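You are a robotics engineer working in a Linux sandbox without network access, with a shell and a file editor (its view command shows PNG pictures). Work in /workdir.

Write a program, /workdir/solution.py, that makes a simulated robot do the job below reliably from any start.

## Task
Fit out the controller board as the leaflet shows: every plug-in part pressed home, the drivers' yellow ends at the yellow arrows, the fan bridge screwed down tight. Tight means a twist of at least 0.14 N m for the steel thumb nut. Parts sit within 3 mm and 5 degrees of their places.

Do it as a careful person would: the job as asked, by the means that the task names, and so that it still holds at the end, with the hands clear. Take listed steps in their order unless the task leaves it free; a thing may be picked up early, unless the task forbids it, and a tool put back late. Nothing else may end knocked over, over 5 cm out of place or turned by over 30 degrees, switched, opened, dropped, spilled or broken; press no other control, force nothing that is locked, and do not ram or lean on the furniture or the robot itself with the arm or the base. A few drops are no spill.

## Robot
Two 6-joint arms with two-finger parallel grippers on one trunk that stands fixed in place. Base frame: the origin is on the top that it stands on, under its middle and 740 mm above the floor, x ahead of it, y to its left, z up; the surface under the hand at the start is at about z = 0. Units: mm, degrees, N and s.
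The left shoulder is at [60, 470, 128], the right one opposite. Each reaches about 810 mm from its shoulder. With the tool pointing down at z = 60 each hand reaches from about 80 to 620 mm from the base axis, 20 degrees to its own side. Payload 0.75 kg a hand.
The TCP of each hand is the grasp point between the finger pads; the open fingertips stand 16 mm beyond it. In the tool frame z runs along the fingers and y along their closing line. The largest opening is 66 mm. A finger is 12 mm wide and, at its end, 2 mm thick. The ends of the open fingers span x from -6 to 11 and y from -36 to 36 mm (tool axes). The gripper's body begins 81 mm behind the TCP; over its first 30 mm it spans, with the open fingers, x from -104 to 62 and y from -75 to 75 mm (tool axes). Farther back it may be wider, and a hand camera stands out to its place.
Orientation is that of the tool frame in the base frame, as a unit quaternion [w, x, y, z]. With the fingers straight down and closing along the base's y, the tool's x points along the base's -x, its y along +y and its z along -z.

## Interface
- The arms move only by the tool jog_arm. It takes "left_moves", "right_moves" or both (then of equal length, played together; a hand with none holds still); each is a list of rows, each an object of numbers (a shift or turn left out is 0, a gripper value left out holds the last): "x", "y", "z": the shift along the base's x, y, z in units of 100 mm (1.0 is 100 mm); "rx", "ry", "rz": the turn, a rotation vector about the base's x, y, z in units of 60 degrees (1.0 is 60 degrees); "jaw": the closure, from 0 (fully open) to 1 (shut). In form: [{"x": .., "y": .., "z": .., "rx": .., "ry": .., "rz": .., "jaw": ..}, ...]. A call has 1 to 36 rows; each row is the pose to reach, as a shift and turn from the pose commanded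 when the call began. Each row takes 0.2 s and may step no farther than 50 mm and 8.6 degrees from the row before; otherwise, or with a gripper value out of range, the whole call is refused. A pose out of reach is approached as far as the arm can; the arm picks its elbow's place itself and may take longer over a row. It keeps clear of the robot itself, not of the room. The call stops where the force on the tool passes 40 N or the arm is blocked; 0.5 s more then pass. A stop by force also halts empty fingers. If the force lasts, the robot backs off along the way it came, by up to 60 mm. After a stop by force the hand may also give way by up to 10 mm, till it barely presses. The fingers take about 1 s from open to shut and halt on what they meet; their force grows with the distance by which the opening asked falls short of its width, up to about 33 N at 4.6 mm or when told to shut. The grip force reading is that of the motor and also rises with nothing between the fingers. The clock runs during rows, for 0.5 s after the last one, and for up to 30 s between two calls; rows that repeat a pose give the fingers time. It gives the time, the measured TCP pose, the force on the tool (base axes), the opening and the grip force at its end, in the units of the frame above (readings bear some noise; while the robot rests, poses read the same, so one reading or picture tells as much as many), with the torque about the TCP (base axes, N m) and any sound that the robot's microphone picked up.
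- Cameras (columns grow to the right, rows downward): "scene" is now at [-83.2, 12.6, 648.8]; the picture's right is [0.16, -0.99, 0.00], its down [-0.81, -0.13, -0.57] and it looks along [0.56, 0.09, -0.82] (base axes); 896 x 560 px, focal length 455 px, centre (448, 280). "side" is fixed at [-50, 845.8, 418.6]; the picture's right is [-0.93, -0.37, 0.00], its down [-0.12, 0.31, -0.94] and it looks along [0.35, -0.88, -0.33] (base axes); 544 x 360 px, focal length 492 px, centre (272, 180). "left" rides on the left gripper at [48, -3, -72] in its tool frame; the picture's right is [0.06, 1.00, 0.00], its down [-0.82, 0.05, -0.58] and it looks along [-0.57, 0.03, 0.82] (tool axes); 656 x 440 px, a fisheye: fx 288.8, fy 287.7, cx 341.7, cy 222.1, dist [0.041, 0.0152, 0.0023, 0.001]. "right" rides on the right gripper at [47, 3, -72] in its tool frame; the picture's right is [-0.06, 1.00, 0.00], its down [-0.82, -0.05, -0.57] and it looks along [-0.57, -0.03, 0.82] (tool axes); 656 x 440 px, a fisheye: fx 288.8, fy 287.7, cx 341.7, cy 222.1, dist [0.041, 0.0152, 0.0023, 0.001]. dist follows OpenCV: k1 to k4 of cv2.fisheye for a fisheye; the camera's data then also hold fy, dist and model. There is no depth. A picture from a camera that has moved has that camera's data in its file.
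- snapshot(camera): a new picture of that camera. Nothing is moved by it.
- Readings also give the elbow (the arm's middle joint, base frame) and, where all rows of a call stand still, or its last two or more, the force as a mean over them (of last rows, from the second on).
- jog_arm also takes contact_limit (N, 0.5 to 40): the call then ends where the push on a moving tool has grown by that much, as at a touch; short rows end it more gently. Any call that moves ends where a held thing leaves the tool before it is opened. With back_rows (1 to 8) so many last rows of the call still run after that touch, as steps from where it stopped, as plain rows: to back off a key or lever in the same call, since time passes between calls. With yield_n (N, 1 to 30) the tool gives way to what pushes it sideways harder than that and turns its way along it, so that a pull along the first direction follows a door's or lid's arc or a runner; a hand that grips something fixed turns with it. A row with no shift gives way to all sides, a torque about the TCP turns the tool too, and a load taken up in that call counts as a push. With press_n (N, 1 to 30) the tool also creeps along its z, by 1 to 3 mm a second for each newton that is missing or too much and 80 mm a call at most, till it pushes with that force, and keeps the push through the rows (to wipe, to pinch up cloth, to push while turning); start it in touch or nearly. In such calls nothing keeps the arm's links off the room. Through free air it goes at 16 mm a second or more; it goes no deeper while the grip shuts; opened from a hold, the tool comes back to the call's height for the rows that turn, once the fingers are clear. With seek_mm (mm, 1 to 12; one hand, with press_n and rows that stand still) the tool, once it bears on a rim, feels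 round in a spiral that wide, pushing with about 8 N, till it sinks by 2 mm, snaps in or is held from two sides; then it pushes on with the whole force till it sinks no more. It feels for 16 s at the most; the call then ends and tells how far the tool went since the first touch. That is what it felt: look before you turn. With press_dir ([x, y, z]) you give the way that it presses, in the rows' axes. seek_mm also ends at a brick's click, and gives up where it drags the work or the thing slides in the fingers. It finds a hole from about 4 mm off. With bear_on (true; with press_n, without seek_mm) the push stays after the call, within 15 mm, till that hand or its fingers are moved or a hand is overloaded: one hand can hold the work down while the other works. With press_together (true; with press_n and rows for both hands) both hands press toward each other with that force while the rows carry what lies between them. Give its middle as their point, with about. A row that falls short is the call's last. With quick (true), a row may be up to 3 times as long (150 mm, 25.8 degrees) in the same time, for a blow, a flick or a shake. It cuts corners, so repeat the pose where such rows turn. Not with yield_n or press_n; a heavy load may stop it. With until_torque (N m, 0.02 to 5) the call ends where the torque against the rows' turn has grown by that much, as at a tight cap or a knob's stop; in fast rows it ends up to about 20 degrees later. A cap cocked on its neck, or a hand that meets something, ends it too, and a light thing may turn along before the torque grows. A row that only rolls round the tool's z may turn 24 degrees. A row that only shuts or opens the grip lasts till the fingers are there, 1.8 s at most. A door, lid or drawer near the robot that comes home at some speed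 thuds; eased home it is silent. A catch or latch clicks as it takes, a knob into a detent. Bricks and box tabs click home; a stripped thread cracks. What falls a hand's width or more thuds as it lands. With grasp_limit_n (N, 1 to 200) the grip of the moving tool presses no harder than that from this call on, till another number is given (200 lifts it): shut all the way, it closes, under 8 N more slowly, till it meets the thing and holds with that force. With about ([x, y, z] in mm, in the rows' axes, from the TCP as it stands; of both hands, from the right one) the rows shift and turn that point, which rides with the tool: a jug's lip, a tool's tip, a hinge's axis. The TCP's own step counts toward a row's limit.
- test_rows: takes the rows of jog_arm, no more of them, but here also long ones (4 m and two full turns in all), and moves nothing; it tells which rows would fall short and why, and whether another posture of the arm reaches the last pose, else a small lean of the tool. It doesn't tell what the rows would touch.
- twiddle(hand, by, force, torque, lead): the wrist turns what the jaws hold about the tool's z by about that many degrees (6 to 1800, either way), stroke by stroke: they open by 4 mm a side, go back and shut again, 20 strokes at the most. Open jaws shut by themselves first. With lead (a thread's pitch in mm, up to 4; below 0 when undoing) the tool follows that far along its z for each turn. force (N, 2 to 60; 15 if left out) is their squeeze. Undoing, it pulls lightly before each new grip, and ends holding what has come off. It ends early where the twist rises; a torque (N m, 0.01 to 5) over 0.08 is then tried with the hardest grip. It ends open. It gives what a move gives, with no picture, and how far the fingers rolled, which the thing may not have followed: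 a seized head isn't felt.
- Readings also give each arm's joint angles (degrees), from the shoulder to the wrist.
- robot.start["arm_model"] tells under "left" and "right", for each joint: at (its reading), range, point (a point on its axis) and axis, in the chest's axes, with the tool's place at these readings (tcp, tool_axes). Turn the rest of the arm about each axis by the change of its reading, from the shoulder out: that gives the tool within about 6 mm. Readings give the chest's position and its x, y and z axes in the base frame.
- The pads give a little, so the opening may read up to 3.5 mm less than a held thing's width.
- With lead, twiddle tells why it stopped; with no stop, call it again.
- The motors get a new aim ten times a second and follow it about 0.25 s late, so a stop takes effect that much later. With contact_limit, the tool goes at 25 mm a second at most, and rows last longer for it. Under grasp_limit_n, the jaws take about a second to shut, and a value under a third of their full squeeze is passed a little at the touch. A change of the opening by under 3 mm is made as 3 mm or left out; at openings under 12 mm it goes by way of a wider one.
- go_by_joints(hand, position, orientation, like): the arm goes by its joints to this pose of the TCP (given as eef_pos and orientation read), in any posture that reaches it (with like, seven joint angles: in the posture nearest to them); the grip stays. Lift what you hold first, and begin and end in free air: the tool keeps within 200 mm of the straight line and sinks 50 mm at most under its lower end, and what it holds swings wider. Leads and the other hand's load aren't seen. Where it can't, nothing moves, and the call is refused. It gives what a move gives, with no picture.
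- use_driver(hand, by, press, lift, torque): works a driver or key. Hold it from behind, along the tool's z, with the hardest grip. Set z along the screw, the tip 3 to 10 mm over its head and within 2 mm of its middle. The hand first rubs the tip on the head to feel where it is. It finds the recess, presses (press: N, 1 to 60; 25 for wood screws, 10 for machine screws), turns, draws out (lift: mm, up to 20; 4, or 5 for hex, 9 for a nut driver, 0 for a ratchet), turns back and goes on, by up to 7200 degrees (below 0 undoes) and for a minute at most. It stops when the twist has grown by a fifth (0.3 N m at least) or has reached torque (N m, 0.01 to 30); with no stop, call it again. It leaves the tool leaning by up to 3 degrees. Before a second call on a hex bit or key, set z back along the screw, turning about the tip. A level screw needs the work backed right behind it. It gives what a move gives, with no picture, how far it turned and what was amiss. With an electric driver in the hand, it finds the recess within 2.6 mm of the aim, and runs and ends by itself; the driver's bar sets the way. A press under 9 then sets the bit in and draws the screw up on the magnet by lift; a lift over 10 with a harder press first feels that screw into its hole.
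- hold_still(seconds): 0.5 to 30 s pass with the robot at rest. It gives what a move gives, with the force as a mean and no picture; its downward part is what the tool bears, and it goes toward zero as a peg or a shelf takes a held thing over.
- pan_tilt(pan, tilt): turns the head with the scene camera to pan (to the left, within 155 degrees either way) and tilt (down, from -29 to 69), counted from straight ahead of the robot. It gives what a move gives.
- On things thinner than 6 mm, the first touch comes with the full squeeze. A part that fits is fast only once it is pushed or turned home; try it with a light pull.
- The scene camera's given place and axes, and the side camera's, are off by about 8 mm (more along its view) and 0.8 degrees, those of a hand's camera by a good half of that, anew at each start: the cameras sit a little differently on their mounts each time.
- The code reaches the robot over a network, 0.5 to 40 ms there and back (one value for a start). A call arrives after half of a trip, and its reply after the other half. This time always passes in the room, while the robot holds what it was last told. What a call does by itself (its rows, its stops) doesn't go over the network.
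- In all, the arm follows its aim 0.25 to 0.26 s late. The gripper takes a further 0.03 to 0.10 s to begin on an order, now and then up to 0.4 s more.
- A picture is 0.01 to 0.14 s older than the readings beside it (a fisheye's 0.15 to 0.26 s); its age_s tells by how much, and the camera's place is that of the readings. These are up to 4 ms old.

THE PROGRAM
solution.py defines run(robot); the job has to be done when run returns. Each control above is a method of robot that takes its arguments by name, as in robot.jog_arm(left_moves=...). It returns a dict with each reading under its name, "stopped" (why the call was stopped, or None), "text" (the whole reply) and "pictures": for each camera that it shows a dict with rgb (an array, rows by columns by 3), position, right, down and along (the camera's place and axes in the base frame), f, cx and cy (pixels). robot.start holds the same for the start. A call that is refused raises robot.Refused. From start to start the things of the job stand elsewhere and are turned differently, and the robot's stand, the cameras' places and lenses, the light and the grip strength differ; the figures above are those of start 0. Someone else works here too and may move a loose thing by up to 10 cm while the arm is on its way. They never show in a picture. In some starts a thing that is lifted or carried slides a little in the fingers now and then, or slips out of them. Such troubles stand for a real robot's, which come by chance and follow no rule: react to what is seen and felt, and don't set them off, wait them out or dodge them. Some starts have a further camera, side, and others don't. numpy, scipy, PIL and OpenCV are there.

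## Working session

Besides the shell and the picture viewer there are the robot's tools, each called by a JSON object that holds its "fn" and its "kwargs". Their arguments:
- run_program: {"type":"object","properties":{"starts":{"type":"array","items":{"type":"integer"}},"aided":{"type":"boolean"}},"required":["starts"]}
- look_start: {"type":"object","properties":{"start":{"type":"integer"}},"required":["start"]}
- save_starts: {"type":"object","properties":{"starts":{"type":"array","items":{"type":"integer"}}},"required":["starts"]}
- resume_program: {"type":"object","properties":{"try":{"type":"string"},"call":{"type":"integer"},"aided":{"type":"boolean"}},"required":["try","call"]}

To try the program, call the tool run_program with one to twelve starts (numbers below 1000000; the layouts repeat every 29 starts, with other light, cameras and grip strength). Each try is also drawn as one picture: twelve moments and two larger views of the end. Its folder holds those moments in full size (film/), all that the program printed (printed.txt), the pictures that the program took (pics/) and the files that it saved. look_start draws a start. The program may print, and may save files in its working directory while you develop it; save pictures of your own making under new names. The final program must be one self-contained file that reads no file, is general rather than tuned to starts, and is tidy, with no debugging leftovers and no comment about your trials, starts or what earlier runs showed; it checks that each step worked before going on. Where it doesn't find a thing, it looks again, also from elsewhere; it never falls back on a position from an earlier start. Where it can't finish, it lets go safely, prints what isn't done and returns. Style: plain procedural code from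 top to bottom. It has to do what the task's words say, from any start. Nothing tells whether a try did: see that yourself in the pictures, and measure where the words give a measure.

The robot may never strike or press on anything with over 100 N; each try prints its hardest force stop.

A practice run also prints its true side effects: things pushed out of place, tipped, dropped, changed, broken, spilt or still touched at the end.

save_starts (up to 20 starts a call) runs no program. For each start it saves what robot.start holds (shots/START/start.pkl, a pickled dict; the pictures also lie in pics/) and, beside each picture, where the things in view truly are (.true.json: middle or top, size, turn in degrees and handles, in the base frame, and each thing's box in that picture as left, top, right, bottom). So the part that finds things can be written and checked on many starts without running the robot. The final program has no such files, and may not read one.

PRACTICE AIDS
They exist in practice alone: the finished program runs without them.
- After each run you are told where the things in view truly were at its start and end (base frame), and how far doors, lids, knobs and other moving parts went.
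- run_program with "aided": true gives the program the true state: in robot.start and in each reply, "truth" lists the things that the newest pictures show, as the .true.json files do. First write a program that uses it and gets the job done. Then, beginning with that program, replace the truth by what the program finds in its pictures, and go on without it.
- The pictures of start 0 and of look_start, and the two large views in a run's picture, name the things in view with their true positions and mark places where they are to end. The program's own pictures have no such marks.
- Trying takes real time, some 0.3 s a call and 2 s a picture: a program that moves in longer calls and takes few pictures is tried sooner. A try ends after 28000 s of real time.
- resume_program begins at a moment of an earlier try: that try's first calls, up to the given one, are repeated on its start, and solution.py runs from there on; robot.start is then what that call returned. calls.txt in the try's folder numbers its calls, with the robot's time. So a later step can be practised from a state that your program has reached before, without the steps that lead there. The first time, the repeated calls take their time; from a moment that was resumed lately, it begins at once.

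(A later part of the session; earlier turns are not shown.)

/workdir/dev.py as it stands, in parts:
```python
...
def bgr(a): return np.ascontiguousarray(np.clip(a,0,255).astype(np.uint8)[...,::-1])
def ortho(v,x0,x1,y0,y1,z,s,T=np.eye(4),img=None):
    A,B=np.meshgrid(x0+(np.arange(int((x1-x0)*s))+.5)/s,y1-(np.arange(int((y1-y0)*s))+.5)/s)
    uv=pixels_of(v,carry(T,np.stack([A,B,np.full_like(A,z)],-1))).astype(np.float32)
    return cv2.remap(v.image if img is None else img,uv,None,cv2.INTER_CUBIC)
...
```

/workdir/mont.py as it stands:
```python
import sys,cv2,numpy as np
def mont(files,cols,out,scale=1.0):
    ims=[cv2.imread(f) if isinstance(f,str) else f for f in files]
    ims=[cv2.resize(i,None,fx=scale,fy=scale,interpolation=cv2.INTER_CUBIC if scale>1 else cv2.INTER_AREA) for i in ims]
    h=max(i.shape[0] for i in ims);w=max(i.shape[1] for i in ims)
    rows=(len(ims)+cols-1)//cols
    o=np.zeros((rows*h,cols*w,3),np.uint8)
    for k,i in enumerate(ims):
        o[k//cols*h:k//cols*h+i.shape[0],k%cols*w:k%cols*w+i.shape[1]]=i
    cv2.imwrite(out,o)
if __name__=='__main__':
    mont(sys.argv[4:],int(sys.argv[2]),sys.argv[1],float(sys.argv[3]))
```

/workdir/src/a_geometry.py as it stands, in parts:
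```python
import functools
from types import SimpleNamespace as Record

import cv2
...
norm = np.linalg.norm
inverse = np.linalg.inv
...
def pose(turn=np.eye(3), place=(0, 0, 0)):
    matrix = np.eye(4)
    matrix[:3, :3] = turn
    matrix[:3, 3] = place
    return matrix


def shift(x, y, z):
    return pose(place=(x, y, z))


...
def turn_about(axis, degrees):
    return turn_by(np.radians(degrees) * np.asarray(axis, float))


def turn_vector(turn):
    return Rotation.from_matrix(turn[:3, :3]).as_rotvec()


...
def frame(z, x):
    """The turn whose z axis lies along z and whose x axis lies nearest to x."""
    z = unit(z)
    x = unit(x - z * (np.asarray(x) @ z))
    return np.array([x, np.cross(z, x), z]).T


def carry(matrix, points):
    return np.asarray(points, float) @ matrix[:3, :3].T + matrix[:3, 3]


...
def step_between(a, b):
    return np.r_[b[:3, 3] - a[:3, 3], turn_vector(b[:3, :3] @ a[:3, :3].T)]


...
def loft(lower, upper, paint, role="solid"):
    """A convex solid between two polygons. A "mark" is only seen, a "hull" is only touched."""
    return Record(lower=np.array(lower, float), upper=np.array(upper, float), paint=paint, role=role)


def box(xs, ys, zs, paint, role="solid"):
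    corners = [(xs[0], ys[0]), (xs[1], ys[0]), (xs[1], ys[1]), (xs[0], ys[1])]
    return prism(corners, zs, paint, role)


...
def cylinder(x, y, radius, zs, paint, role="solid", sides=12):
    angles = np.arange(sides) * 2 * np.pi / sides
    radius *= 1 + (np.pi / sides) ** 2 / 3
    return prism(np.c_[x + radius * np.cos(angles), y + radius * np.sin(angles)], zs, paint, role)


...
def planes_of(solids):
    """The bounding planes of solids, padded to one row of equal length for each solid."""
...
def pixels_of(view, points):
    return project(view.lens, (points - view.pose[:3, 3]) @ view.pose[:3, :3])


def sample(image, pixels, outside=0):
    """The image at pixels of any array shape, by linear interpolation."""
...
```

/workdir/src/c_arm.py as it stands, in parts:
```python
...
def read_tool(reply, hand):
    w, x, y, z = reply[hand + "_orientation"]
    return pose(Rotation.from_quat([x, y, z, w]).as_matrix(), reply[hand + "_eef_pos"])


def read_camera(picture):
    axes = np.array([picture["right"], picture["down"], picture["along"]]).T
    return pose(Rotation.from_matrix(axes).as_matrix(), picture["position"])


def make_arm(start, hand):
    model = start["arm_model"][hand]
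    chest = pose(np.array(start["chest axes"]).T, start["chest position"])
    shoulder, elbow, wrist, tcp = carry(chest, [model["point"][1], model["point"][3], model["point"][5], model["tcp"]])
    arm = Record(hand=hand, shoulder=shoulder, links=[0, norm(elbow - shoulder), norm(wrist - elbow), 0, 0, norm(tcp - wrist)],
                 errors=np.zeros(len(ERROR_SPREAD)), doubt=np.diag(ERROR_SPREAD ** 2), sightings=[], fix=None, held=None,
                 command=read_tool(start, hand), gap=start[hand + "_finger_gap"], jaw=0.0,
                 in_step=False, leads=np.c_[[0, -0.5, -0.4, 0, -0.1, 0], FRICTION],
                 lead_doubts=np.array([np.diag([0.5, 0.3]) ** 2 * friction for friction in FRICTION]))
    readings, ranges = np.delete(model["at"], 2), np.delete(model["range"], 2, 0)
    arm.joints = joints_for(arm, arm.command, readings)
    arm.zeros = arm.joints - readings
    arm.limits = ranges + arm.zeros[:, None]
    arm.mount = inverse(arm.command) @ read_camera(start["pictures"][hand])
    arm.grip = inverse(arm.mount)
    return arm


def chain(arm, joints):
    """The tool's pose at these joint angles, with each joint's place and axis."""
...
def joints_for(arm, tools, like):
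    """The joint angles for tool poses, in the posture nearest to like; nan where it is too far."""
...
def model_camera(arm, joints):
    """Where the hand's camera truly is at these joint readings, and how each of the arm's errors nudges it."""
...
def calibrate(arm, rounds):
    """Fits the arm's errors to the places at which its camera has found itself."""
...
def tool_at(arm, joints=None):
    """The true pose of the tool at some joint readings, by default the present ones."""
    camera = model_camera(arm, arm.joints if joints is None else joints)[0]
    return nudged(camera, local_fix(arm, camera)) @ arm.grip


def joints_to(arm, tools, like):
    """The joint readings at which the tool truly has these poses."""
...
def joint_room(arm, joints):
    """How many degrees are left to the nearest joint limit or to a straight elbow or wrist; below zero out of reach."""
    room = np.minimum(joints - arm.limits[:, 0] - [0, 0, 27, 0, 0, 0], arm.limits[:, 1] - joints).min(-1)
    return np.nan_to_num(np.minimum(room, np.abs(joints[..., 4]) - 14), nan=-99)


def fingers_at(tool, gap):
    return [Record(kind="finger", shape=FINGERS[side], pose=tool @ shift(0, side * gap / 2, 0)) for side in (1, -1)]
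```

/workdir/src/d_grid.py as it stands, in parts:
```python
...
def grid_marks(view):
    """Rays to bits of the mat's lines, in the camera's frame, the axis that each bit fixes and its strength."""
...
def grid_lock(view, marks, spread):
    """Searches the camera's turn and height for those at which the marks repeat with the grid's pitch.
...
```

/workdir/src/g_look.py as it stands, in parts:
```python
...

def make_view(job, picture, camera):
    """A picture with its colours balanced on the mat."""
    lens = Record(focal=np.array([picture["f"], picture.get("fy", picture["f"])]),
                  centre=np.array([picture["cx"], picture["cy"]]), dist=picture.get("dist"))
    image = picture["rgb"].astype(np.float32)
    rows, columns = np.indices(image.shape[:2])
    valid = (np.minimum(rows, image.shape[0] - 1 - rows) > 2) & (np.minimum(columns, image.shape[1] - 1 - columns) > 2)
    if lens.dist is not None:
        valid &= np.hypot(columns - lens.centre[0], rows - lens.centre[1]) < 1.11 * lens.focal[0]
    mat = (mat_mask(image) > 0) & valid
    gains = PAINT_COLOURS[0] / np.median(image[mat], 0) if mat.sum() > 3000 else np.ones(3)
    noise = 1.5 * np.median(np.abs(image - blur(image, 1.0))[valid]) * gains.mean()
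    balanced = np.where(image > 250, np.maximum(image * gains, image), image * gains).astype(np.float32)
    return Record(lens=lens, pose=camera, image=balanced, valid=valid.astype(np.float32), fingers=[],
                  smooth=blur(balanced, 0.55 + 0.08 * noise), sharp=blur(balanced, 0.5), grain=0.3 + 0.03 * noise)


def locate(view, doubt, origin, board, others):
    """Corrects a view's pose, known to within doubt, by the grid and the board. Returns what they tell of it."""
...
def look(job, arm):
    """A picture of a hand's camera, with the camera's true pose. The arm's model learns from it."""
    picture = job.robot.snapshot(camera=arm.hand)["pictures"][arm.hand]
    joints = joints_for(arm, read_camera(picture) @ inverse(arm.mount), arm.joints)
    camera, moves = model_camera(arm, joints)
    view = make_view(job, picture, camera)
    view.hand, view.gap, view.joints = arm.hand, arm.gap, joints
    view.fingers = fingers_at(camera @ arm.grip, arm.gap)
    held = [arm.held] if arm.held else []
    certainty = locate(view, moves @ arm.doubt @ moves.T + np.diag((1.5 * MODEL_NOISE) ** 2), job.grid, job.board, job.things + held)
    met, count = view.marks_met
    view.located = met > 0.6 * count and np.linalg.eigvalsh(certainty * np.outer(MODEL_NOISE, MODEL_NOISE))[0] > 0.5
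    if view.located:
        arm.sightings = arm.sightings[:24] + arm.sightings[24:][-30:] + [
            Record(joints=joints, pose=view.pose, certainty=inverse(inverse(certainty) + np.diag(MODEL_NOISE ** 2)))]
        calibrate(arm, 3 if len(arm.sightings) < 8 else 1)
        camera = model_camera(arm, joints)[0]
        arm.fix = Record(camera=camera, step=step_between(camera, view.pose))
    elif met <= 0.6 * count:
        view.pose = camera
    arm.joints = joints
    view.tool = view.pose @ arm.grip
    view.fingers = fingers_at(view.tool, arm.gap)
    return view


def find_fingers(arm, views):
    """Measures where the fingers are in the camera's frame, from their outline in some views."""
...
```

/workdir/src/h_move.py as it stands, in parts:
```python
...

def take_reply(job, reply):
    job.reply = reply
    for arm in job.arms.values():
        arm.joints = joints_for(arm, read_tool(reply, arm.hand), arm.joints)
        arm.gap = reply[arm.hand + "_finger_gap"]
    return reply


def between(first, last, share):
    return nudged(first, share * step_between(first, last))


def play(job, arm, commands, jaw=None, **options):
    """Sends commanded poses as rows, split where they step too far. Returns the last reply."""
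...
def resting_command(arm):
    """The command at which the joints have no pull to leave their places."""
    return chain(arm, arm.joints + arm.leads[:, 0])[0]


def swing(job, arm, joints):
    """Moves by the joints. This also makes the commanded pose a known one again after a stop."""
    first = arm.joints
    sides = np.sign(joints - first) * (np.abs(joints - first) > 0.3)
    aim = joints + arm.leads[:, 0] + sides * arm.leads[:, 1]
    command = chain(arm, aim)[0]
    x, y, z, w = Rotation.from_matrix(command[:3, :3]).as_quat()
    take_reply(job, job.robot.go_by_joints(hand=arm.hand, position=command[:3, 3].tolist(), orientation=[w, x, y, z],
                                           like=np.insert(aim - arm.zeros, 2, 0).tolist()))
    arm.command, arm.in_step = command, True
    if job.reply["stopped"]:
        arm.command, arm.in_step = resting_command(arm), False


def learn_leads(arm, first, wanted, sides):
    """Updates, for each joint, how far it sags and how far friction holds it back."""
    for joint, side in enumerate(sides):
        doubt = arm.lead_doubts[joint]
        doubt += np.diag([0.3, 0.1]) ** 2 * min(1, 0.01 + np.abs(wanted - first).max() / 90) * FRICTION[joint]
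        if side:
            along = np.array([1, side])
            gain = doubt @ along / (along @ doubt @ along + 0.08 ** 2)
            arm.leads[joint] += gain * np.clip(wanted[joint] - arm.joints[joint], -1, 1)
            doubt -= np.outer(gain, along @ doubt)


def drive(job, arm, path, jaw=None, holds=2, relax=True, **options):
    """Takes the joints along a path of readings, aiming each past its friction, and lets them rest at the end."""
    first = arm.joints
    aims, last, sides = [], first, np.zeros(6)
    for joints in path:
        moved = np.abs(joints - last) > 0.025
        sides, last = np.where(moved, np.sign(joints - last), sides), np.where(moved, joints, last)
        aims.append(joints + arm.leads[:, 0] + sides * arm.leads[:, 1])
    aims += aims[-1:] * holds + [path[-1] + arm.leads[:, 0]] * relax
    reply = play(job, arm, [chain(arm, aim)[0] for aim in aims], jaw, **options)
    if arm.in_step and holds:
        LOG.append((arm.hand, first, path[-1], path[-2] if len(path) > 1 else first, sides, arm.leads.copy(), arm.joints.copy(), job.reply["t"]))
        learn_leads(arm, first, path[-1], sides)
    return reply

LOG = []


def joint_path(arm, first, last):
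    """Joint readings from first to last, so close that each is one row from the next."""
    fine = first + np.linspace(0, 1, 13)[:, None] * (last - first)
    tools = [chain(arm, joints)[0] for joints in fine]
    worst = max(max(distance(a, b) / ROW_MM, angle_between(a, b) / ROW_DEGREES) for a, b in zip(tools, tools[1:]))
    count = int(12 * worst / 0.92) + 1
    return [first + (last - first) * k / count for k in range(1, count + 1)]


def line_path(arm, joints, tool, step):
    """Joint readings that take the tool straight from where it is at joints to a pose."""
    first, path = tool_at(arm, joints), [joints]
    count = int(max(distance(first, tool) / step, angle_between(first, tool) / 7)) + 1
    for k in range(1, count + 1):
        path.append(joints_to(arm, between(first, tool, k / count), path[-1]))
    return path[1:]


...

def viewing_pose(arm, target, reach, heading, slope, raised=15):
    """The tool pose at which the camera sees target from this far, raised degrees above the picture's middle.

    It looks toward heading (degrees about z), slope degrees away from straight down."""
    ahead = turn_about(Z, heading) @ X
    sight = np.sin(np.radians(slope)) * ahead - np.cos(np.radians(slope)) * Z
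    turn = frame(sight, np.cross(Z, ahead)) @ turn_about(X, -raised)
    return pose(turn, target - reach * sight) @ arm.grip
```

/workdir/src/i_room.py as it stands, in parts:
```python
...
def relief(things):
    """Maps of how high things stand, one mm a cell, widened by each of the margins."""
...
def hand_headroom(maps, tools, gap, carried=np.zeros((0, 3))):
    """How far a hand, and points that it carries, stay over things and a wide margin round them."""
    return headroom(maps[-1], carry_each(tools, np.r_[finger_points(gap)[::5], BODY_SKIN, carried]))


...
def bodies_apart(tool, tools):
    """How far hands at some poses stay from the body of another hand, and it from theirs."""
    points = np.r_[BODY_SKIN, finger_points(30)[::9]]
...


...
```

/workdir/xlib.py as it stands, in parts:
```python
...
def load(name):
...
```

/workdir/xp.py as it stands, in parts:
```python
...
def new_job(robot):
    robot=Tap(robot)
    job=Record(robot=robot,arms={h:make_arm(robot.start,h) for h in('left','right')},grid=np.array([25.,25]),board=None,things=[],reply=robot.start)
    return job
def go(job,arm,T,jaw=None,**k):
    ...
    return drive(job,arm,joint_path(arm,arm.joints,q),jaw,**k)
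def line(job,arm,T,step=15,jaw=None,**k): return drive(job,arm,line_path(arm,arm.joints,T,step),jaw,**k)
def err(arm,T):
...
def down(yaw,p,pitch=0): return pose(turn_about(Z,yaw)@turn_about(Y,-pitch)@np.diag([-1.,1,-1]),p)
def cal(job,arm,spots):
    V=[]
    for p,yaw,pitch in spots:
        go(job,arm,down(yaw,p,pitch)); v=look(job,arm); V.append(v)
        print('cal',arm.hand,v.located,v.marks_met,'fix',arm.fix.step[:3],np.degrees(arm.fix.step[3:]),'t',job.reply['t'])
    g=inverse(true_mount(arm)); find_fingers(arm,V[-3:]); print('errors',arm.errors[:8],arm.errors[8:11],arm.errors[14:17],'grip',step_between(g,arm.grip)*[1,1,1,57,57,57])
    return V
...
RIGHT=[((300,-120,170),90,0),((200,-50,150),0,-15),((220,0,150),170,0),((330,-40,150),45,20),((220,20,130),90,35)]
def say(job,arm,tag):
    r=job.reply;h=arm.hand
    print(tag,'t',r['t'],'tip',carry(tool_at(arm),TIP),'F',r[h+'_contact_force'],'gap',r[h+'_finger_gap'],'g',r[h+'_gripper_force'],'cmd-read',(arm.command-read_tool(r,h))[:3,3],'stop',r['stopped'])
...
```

```bash
cd /workdir; cat >> dev.py <<'E'
import signal,json
def watchdog(seconds):
    def stop(*a): raise SystemExit('watchdog')
    signal.signal(signal.SIGALRM,stop); signal.alarm(seconds)
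watchdog(900)
def load_pic(f):
    p=json.load(open(f[:-3]+'json')); p['rgb']=cv2.imread(f)[...,::-1].copy(); return p
E
cat runs/015_start2/pics/055_left.json | head -c 700; echo
cat > t15.py <<'E'
from dev import *
OUT={}
for st in (2,17,7):
    s=pickle.load(open(f'shots/{st}/start.pkl','rb')); A=make_arm(s,'left'); board=Record(kind='board',shape=SHAPES['board'],pose=shift(284.76,169.76,0)); S=[]
    for n,f in enumerate(sorted(glob.glob(f'runs/015_start{st}/pics/*_left.png'))[1:]):
        p=load_pic(f); q=joints_for(A,read_camera(p)@inverse(A.mount),np.array([0,0,0,0,60,0.])); cam,M=model_camera(A,q)
        v=make_view(None,p,cam); v.fingers=fingers_at(cam@A.grip,66)
        H=locate(v,M@A.doubt@M.T+np.diag(np.r_[[3]*3,[.012]*3]**2),np.array([25.,25]),board if n>2 else None,[])
        met,cnt=v.marks_met; ok=met>.6*cnt and np.linalg.eigvalsh(H*np.outer(MODEL_NOISE,MODEL_NOISE))[0]>.5
        d=step_between(cam,v.pose)
        if st==2: print(n,q.round(),met,cnt,ok,d[:3].round(1),np.degrees(d[3:]).round(2))
        if ok:
            S.append(Record(joints=q,pose=v.pose,H=H))
            if n<6: A.sightings.append(Record(joints=q,pose=v.pose,certainty=inverse(inverse(H)+np.diag(MODEL_NOISE**2)))); calibrate(A,3)
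    OUT[st]=(A,S); print(st,len(S))
pickle.dump(OUT,open('data/tilt.pkl','wb'))
E
timeout 300 python t15.py
```

```text
{"position": [327.0, 241.3, 203.9], "right": [0.7516, 0.0877, -0.6538], "down": [0.4719, -0.7641, 0.4399], "along": [-0.461, -0.6391, -0.6157], "f": 288.8, "cx": 341.7, "cy": 222.1, "fy": 287.7, "dist": [0.041, 0.0152, 0.0023, 0.001], "model": "fisheye", "age_s": 0.225}
0 [ 58. -96. 108.  -0.  78.  58.] 156 165 True [11.1  2.1 12.9] [-0.44  1.49  1.43]
1 [ 69. -69.  84.  -5.  90. -20.] 204 214 True [-13.8   0.2  -8.3] [ 0.34 -0.07  1.61]
2 [  62.  -76.   91.    0.   75. -108.] 189 196 True [-0.8 -9.3 -5.9] [0.88 0.01 0.03]
3 [ 44. -62.  78.  14.  89.  42.] 125 132 True [-5.5 -0.4 -0.4] [-1.42 -0.23 -2.17]
4 [ 47. -87. 103.  -9.  78. 119.] 129 135 True [-7.9 -9.2 -4.9] [-0.23  1.77 -2.93]
5 [ 55. -79. 100.  -7.  56.  28.] 120 125 True [-4.2  1.1 -1.3] [ 0.51 -0.31  1.19]
6 [ 59. -90. 122.   5.  22.  61.] 63 69 True [ 2.4 -0.1 -1.4] [ 1.81 -1.54 -1.87]
7 [ 77. -36.  41. -25. 113.  42.] 97 106 True [ 7.1 -3.5  0.7] [-0.35  0.8  -0.69]
8 [ 42. -87. 112.  46.  61. 101.] 228 234 True [-2.2 -2.6 -4. ] [ 0.31 -2.28 -1.59]
9 [ 57. -41.  49.  22. 113. 113.] 225 249 True [ 5.5 -0.9  1.7] [-1.55  0.15  0.94]
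10 [ 52. -50.  65.  18. 105. -30.] 198 205 True [-0.8 -3.2  1. ] [-0.07 -0.18  0.72]
11 [ 53. -84. 123.  72.  20.  77.] 162 165 True [-0.4  0.3 -2.7] [ 1.1  -2.45 -0.98]
12 [ 40. -77. 106.  31.  67.  14.] 170 181 True [-4.2 -7.1 -1.8] [-0.93 -0.49  2.09]
13 [ 52. -70. 104.  61.  28.  83.] 112 119 True [-0.7  6.  -3.7] [ 1.64 -3.07 -2.09]
14 [ 50. -60.  78.  31.  64. 141.] 229 235 True [-0.5  2.4 -0.4] [-2.09 -1.55 -0.14]
15 [ 61. -68.  90.  18.  39. 123.] 126 133 True [10.2  1.9 -2.8] [0.47 1.05 1.6 ]
16 [ 69. -48.  55. -27.  90. -70.] 137 139 True [ 2.4 -1.   0.4] [ 0.29  0.22 -0.34]
17 [  71.  -70.   97.  -48.   81. -103.] 181 188 True [ 1.5 -4.7 -1. ] [-0.18  0.54  0.52]
18 [ 57. -75.  98.  29.  52. 161.] 266 276 True [ 1.1  1.8 -1.8] [-0.17 -1.72 -0.42]
19 [ 42. -68.  95.  36.  65.  44.] 129 139 True [-0.7 -1.2 -1.6] [-0.04 -0.84  0.76]
20 [ 72. -59.  80. -12. 104.  30.] 136 147 True [ 5.  -2.7 -1.9] [-1.41  1.89  0.82]
21 [ 75. -48.  54. -10. 117.  38.] 172 178 True [ 6.3  1.4 -1.7] [ 0.1   1.29 -0.85]
22 [  65.  -76.   95.  -14.   43. -141.] 233 241 True [ 0.3  1.2 -1.9] [ 0.45 -0.55  0.05]
23 [ 37. -59.  76.  28. 103. -51.] 162 174 True [-3.5 -2.8 -2. ] [-1.2  -1.72 -0.72]
2 24
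17 23
7 23
```

View /workdir/shots/3/pics/000_scene.png

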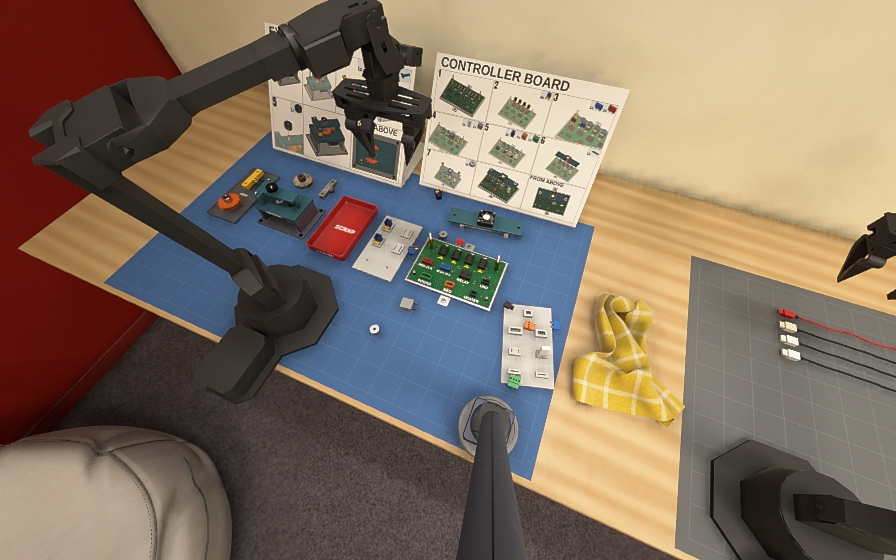

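```bash
cd /workdir; ls shots/3 shots/3/pics; python - <<'E'
from dev import *
ims=[]
for st in (3,8,22):
    s=pickle.load(open(f'shots/{st}/start.pkl','rb')); p=s['pictures']['scene']; v=make_view(None,p,read_camera(p))
    im=bgr(ortho(v,-50,750,-400,800,0,0.8,img=p['rgb'].astype(np.float32)))
    for x in range(0,750,100): cv2.putText(im,str(x),(int((x+50)*.8),12),0,.4,(0,0,255)); cv2.line(im,(int((x+50)*.8),0),(int((x+50)*.8),960),(0,0,255),1)
    for y in range(-300,800,100): cv2.putText(im,str(y),(0,int((800-y)*.8)),0,.4,(0,0,255)); cv2.line(im,(0,int((800-y)*.8)),(640,int((800-y)*.8)),(0,0,255),1)
    ims.append(im); print(s['head pan, tilt'])
mont(ims,3,'v/a.png',0.8)
E
```

```text
shots/3:
pics
start.pkl

shots/3/pics:
000_left.json
000_left.png
000_left.true.json
000_right.json
000_right.png
000_right.true.json
000_scene.json
000_scene.png
000_scene.true.json
000_side.json
000_side.png
000_side.true.json
[22.9, 58.7]
[29.0, 56.1]
[13.3, 62.6]
```

```bash
cd /workdir; python - <<'E'
p='/workdir/src/h_move.py'; s=open(p).read()
old=s[s.index("def swing("):s.index("def learn_leads(")]
new='''def swing(job, arm, joints, rest=True):
    """Moves by the joints. This also makes the commanded pose a known one again after a stop."""
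    first = arm.joints
    sides = np.sign(joints - first) * (np.abs(joints - first) > 0.3)
    aim = joints + arm.leads[:, 0] + sides * arm.leads[:, 1]
    command = chain(arm, aim)[0]
    x, y, z, w = Rotation.from_matrix(command[:3, :3]).as_quat()
    reply = take_reply(job, job.robot.go_by_joints(hand=arm.hand, position=command[:3, 3].tolist(), orientation=[w, x, y, z],
                                                   like=np.insert(aim - arm.zeros, 2, 0).tolist()))
    arm.joints = joints_for(arm, read_tool(reply, arm.hand), joints)
    arm.command, arm.in_step = (resting_command(arm), False) if reply["stopped"] else (command, True)
    if rest and not reply["stopped"]:
        play(job, arm, [chain(arm, joints + arm.leads[:, 0])[0]])
        learn_leads(arm, first, joints, sides * (np.abs(joints - first) > 3), 0.2)
    return not reply["stopped"]


'''
s=s.replace(old,new)
s=s.replace("def learn_leads(arm, first, wanted, sides):","def learn_leads(arm, first, wanted, sides, noise=0.08):").replace("along + 0.08 ** 2)","along + noise ** 2)")
s=s.replace("""        LOG.append((arm.hand, first, path[-1], path[-2] if len(path) > 1 else first, sides, arm.leads.copy(), arm.joints.copy(), job.reply["t"]))\n""","").replace("\nLOG = []\n","")
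old=s[s.index("def joint_path("):s.index("def line_path(")]; s=s.replace(old,"")
old=s[s.index("def take_reply("):s.index("def between(")]
new='''def take_reply(job, reply):
    job.reply = reply
    for arm in job.arms.values():
        arm.joints = joints_for(arm, read_tool(reply, arm.hand), np.delete(reply[arm.hand + "_joint angles"], 2) + arm.zeros)
        arm.gap = reply[arm.hand + "_finger_gap"]
    return reply


'''
s=s.replace(old,new).replace("    arm.joints = joints_for(arm, read_tool(reply, arm.hand), joints)\n","")
s=s[:s.index("def viewing_pose(")].rstrip()+"\n"
open(p,'w').write(s)
p='/workdir/src/g_look.py'; s=open(p).read()
s=s.replace("def make_view(job, picture, camera):","def make_view(picture, camera):").replace("make_view(job, picture, camera)","make_view(picture, camera)")
s=s.replace("""    certainty = locate(view, moves""","""    if job.grid is None:
        view.pose, job.grid = grid_lock(view, grid_marks(view), 0.06)
    certainty = locate(view, moves""")
s=s.replace("    view.hand, view.gap, view.joints = arm.hand, arm.gap, joints\n","    view.hand, view.gap, view.joints, view.picture = arm.hand, arm.gap, joints, picture\n")
open(p,'w').write(s)
E
cat > src/j_travel.py <<'E'


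# ---------------------------------------------------------------- getting from place to place

UPRIGHT_WRIST = np.array([0, 0, 0, 0, 60, 0])


def make_thing(kind, place):
    return Record(kind=kind, shape=SHAPES[kind], pose=place)


def obstacle(solids, place):
    return Record(kind="obstacle", pose=place, shape=Record(firm=solids, bulk=planes_of(solids)))


def surroundings(job, board):
    """What stands round the board's work place: the robot itself, the leaflets, the tray and the neighbours' things."""
    robot = [cylinder(0, 0, 58, (0, 16), "black"), cylinder(0, 0, 36, (0, 900), "black")]
    for arm in job.arms.values():
        robot += [cylinder(*arm.shoulder[:2], 110, (0, 25), "black"), cylinder(*arm.shoulder[:2], 80, (0, 200), "black")]
    leaflets = loft([(x, y, 0) for x, y in ((222, -240), (460, -240), (460, 600), (222, 600))],
                    [(x, y, 330) for x, y in ((330, -240), (460, -240), (460, 600), (330, 600))], "paper")
    beside = [box((-200, 140), (-600, -315), (0, 42), "paper"), box((-200, 222), (370, 600), (0, 130), "paper"),
              box((-80, 100), (250, 370), (0, 26), "tray")]
    return [obstacle(robot, np.eye(4)), obstacle([leaflets, *beside], board)]


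def room_maps(job, *without):
    things = [thing for thing in job.things if not any(thing is other for other in without)]
    return relief([*job.surroundings, *things] + [job.board] * (job.board is not None))


def other_arm(job, arm):
    return job.arms["left" if arm.hand == "right" else "right"]


def carried_points(arm):
    return carry(arm.held.in_hand, arm.held.shape.edges.points[::6]) if arm.held else np.zeros((0, 3))


def way_is_clear(job, arm, maps, stops):
    """Whether the hand passes over all things and by the other hand, going by its joints from stop to stop."""
    path = np.concatenate([np.linspace(a, b, int(np.abs((b - a) / [2, 2, 2, 4, 4, 8]).max()) + 2) for a, b in zip(stops, stops[1:])])
    tools = np.array([model_camera(arm, joints)[0] for joints in path]) @ arm.grip
    rooms = np.minimum(hand_headroom(maps, tools, arm.gap, carried_points(arm)), bodies_apart(tool_at(other_arm(job, arm)), tools) - 10)
    leaving = norm(tools[:, :3, 3] - tools[0, :3, 3], axis=1) < 25
    return (rooms > np.where(leaving, min(rooms[0] - 2, 3), 3)).all()


def route(job, arm, maps, goal):
    """Stops on a clear way to these joints, or None. The shoulder lifts the arm as far as is needed."""
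    for rises in sorted(itertools.product((0, 5, 10, 18, 30), repeat=2), key=sum):
        stops = [joints - rise * np.eye(6)[1] for joints, rise in zip((arm.joints, goal), rises) if rise] + [goal]
        if way_is_clear(job, arm, maps, [arm.joints, *stops]):
            return stops


def travel(job, arm, maps, goal):
    """Takes an arm to these joints by a clear way, sending the other one home if it is in the way."""
    stops, other = route(job, arm, maps, goal), other_arm(job, arm)
    if stops is None and not other.held and np.abs(other.joints - other.home).max() > 5:
        go_home(job, other, maps)
        stops = route(job, arm, maps, goal)
    return stops is not None and follow(job, arm, stops)


def follow(job, arm, stops):
    try:
        return all(swing(job, arm, joints, rest=joints is stops[-1]) for joints in stops)
    except job.robot.Refused:
        return False


def go_home(job, arm, maps):
    stops = route(job, arm, maps, arm.home)
    return stops is not None and follow(job, arm, stops)


def viewing_poses(arm, target, reach, headings, slopes, raised=15):
    """The tool poses at which the camera sees target from this far, raised degrees above the picture's middle.

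    It looks toward each heading (degrees about z), each slope (degrees) away from straight down."""
    turns = np.array([turn_about(Z, heading) @ turn_about(Y, -slope) @ frame(-Z, Y) for heading in headings for slope in slopes])
    return np.array([pose(turn @ turn_about(X, -raised), target - reach * turn[:, 2]) for turn in turns]) @ arm.grip


def look_at(job, arm, maps, target, reach, heading, slope=20, leeway=40):
    """A view of target from about this side, or None if the hand cannot get there."""
    turns, leans = np.linspace(-leeway, leeway, 2 * (leeway // 20) + 1), np.array([0, -8, 8, -16, 16, 26])
    tools = viewing_poses(arm, target, reach, heading + turns, slope + leans)
    joints = joints_to(arm, tools, UPRIGHT_WRIST)
    costs = np.add.outer(np.abs(turns), 1.5 * np.abs(leans)).ravel()
    costs[(joint_room(arm, joints) < 3) | (hand_headroom(maps, tools, arm.gap, carried_points(arm)) < 8)] = np.inf
    for index in np.argsort(costs)[:3]:
        if costs[index] < np.inf and travel(job, arm, maps, joints[index]):
            return look(job, arm)
E
cat > src/k_survey.py <<'E'


# ---------------------------------------------------------------- surveying the work place

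# Where each hand looks in the survey, from the board's middle, and toward which heading.
SURVEY = {"left": [(0, 0, 0), (140, 170, 50), (20, 190, 100), (-130, 130, 60), (-30, 120, -130), (-150, -20, -170),
                   (-40, -120, -100), (110, -70, -50), (150, 60, 10), (10, 20, -90)],
          "right": [(0, -150, 90), (-140, -170, 160), (-30, -130, 200), (130, -180, 50), (120, -210, -10), (-100, -200, -60),
                    (10, -190, 10)]}


def board_from_above(view):
    """The pose of the board's green rectangle in a view, to some millimetres, or None."""
    steps = np.arange(-100, 700, 2.0)
    ground = np.stack([*np.meshgrid(steps, steps - 150), np.full((400, 400), PCB_TOP)], -1)
    red, green, blue = cv2.split(sample(view.smooth, pixels_of(view, ground)) + 4)
    mask = cv2.morphologyEx(((green > 1.35 * red) & (green > 1.15 * blue)).astype(np.uint8), cv2.MORPH_CLOSE, np.ones((5, 5)))
    _, labels, stats, _ = cv2.connectedComponentsWithStats(cv2.morphologyEx(mask, cv2.MORPH_OPEN, np.ones((3, 3))))
    if len(stats) < 2:
        return None
    middle, sides, angle = cv2.minAreaRect(ground[labels == 1 + stats[1:, cv2.CC_STAT_AREA].argmax()][:, :2].astype(np.float32))
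    if abs(max(sides) - 192) > 30 or abs(min(sides) - 124) > 25:
        return None
    return pose(turn_about(Z, (angle + 90 * (sides[0] > sides[1]) + 90) % 180 - 90), (*middle, 0))


def find_board(job):
    """Looks for the board with the head's camera, with the arms lifted aside if they hide it."""
    picture = job.robot.start["pictures"]["scene"]
    for pan in (25, 0, 50, -30, None):
        place = board_from_above(make_view(picture, read_camera(picture)))
        if place is not None or pan is None:
            return place
        for arm in job.arms.values():
            follow(job, arm, [arm.home])
        take_reply(job, job.robot.pan_tilt(pan=pan, tilt=58))
        take_reply(job, job.robot.hold_still(seconds=0.5))
        picture = job.robot.snapshot(camera="scene")["pictures"]["scene"]


def survey(job, arm, place):
    """Views of the mat from high above. They calibrate the arm and show where its fingers are."""
    maps = relief([*job.surroundings, obstacle([box((-300, 230), (-320, 400), (0, 70), "mat")], place)])
    views = [look_at(job, arm, maps, carry(place, (x, y, 0)), 230, heading) for x, y, heading in SURVEY[arm.hand]]
    views = [view for view in views if view and view.located]
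    find_fingers(arm, views[-5:])
    return views
E
python - <<'E'
p='/workdir/src/a_geometry.py'; s=open(p).read()
s=s.replace("import functools\n","import functools\nimport itertools\n"); open(p,'w').write(s)
p='/workdir/src/c_arm.py'; s=open(p).read()
s=s.replace("    arm.mount = inverse(arm.command)","    arm.home = np.array([15 * np.sign(shoulder[1]), -88, 85, 0, 93, 15 * np.sign(shoulder[1])])\n    arm.mount = inverse(arm.command)"); open(p,'w').write(s)
p='/workdir/xp.py'; s=open(p).read()
s=s.replace("grid=np.array([25.,25]),board=None","grid=None,board=None")
s=s[:s.index("def go(")]+s[s.index("def line("):s.index("def cal(")]+s[s.index("def say("):]
s+="""
def slim(v): return Record(**{k:x for k,x in vars(v).items() if k not in('image','smooth','sharp','valid','fingers')})
def fat(v):
    w=make_view(v.picture,v.pose); vars(w).update(vars(v)); w.fingers=fingers_at(v.tool,v.gap); return w
START=os.getcwd().split('start')[-1]
"""
open(p,'w').write(s)
E
cat > t16.py <<'E'
from xp import *
for st in range(40):
    s=pickle.load(open(f'shots/{st}/start.pkl','rb')); p=s['pictures']['scene']; P=board_from_above(make_view(p,read_camera(p)))
    print(st,None if P is None else (P[:2,3].round().tolist(),round(np.degrees(turn_vector(P)[2]))),end='; ')
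job=Record(arms={h:make_arm(s,h) for h in('left','right')}); place=shift(285,170,0); job.surroundings=surroundings(job,place)
maps=relief([*job.surroundings, obstacle([box((-300, 230), (-320, 400), (0, 70), "mat")], place)])
for h,A in job.arms.items():
    print('\nhome',chain(A,A.home)[0][:3,3],hand_headroom(maps,chain(A,A.home)[0],66))
    for x,y,hd in SURVEY[h]:
        T=viewing_poses(A,carry(place,(x,y,0)),230,[hd],[20,12,28,36]); q=joints_to(A,T,UPRIGHT_WRIST); t=time.time(); r=route(job,A,maps,q[0]) if joint_room(A,q[0])>0 else None
        print(x,y,hd,joint_room(A,q).round(),hand_headroom(maps,T,66).round(),q[0].round(),r and len(r),'%.2f'%(time.time()-t))
        if r: A.joints=q[0]
    A.joints=A.home
E
timeout 200 python t16.py
```

```text
0 ([285.0, 165.0], 0); 1 ([293.0, 171.0], 0); 2 ([273.0, 179.0], 0); 3 ([292.0, 170.0], 0); 4 None; 5 ([290.0, 178.0], 0); 6 None; 7 ([289.0, 171.0], -1); 8 ([286.0, 176.0], -1); 9 ([279.0, 178.0], 0); 10 ([285.0, 182.0], 0); 11 ([289.0, 158.0], -1); 12 ([296.0, 176.0], 0); 13 ([300.0, 182.0], 0); 14 None; 15 ([281.0, 177.0], 0); 16 ([303.0, 186.0], 0); 17 ([289.0, 168.0], 0); 18 ([299.0, 165.0], 0); 19 ([308.0, 160.0], 0); 20 ([295.0, 167.0], 0); 21 ([287.0, 169.0], 1); 22 ([285.0, 167.0], 0); 23 ([296.0, 173.0], 0); 24 ([295.0, 166.0], 0); 25 ([277.0, 178.0], -1); 26 ([283.0, 178.0], 0); 27 ([292.0, 156.0], 0); 28 ([275.0, 167.0], 0); 29 ([273.0, 170.0], 1); 30 ([290.0, 163.0], 0); 31 ([265.0, 168.0], 0); 32 ([278.0, 161.0], -1); 33 ([282.0, 140.0], -1); 34 ([273.0, 172.0], 0); 35 ([277.0, 155.0], 0); 36 ([282.0, 171.0], 0); 37 ([292.0, 167.0], 0); 38 ([274.0, 170.0], 0); 39 ([298.0, 183.0], -1); 
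home [359.48 389.8  249.57] 163.27116522312878
0 0 0 [52. 45. 55. 51.] [58. 61. 52. 43.] [ 57. -77.  93.   0.  74.  54.] 1 0.01
140 170 50 [51. 46. 54. 55.] [58. 43. 52. 43.] [ 24. -73.  88.   0.  75.  71.] 1 0.01
20 190 100 [49. 55. 41. 35.] [58. 61. 52. 43.] [ 29. -90. 107.   0.  73. 126.] 1 0.00
-130 130 60 [47. 43. 40. 33.] [58. 61. 52. 43.] [  68. -105.  120.    0.   75.  125.] 1 0.01
-30 120 -130 [53. 52. 53. 51.] [58. 61. 52. 43.] [ 36. -94. 111.  -0.  73. -97.] 1 0.01
-150 -20 -170 [53. 53. 52. 49.] [58. 61. 52. 43.] [  72.  -82.   98.   -0.   73. -102.] 1 0.01
-40 -120 -100 [47. 35. 55. 46.] [58. 61. 52. 43.] [ 64. -63.  74.  -0.  79. -39.] 1 0.01
110 -70 -50 [43. 27. 55. 41.] [58. 61. 52. 43.] [ 48. -56.  63.  -0.  83.  -6.] 1 0.00
150 60 10 [48. 38. 56. 48.] [58. 55. 52. 43.] [ 35. -65.  77.   0.  78.  42.] 1 0.00
10 20 -90 [52. 44. 52. 46.] [58. 61. 52. 43.] [ 47. -80.  96.  -0.  74. -47.] 1 0.00

home [ 359.46 -389.61  249.55] 191.24645081607005
0 -150 90 [29.  3. 46. 48.] [58. 61. 51. 42.] [-64. -46.  47.   0.  89.  30.] 1 0.01
-140 -170 160 [43. 40. 44. 45.] [  58. -687.   51.   42.] [-76. -55.  62.   0.  84.  87.] 1 0.00
-30 -130 200 [-99.  18. -99. -99.] [58. 61. 51. 42.] [nan nan nan nan nan nan] None 0.00
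130 -180 50 [  7. -99.  34.  48.] [58. 61. 51. 42.] [-52. -34.  25.  -0.  99.   1.] 1 0.01
120 -210 -10 [17. -2. 28. 36.] [58. 61. 51. 42.] [-54. -39.  34.  -0.  95. -61.] 1 0.00
-100 -200 -60 [42. 47. 29. 13.] [58. 61. 51. 42.] [ -77.  -54.   60.   -0.   84. -133.] 1 0.01
10 -190 10 [38. 26. 48. 52.] [58. 61. 51. 42.] [-65. -52.  56.  -0.  86. -52.] 1 0.00
```

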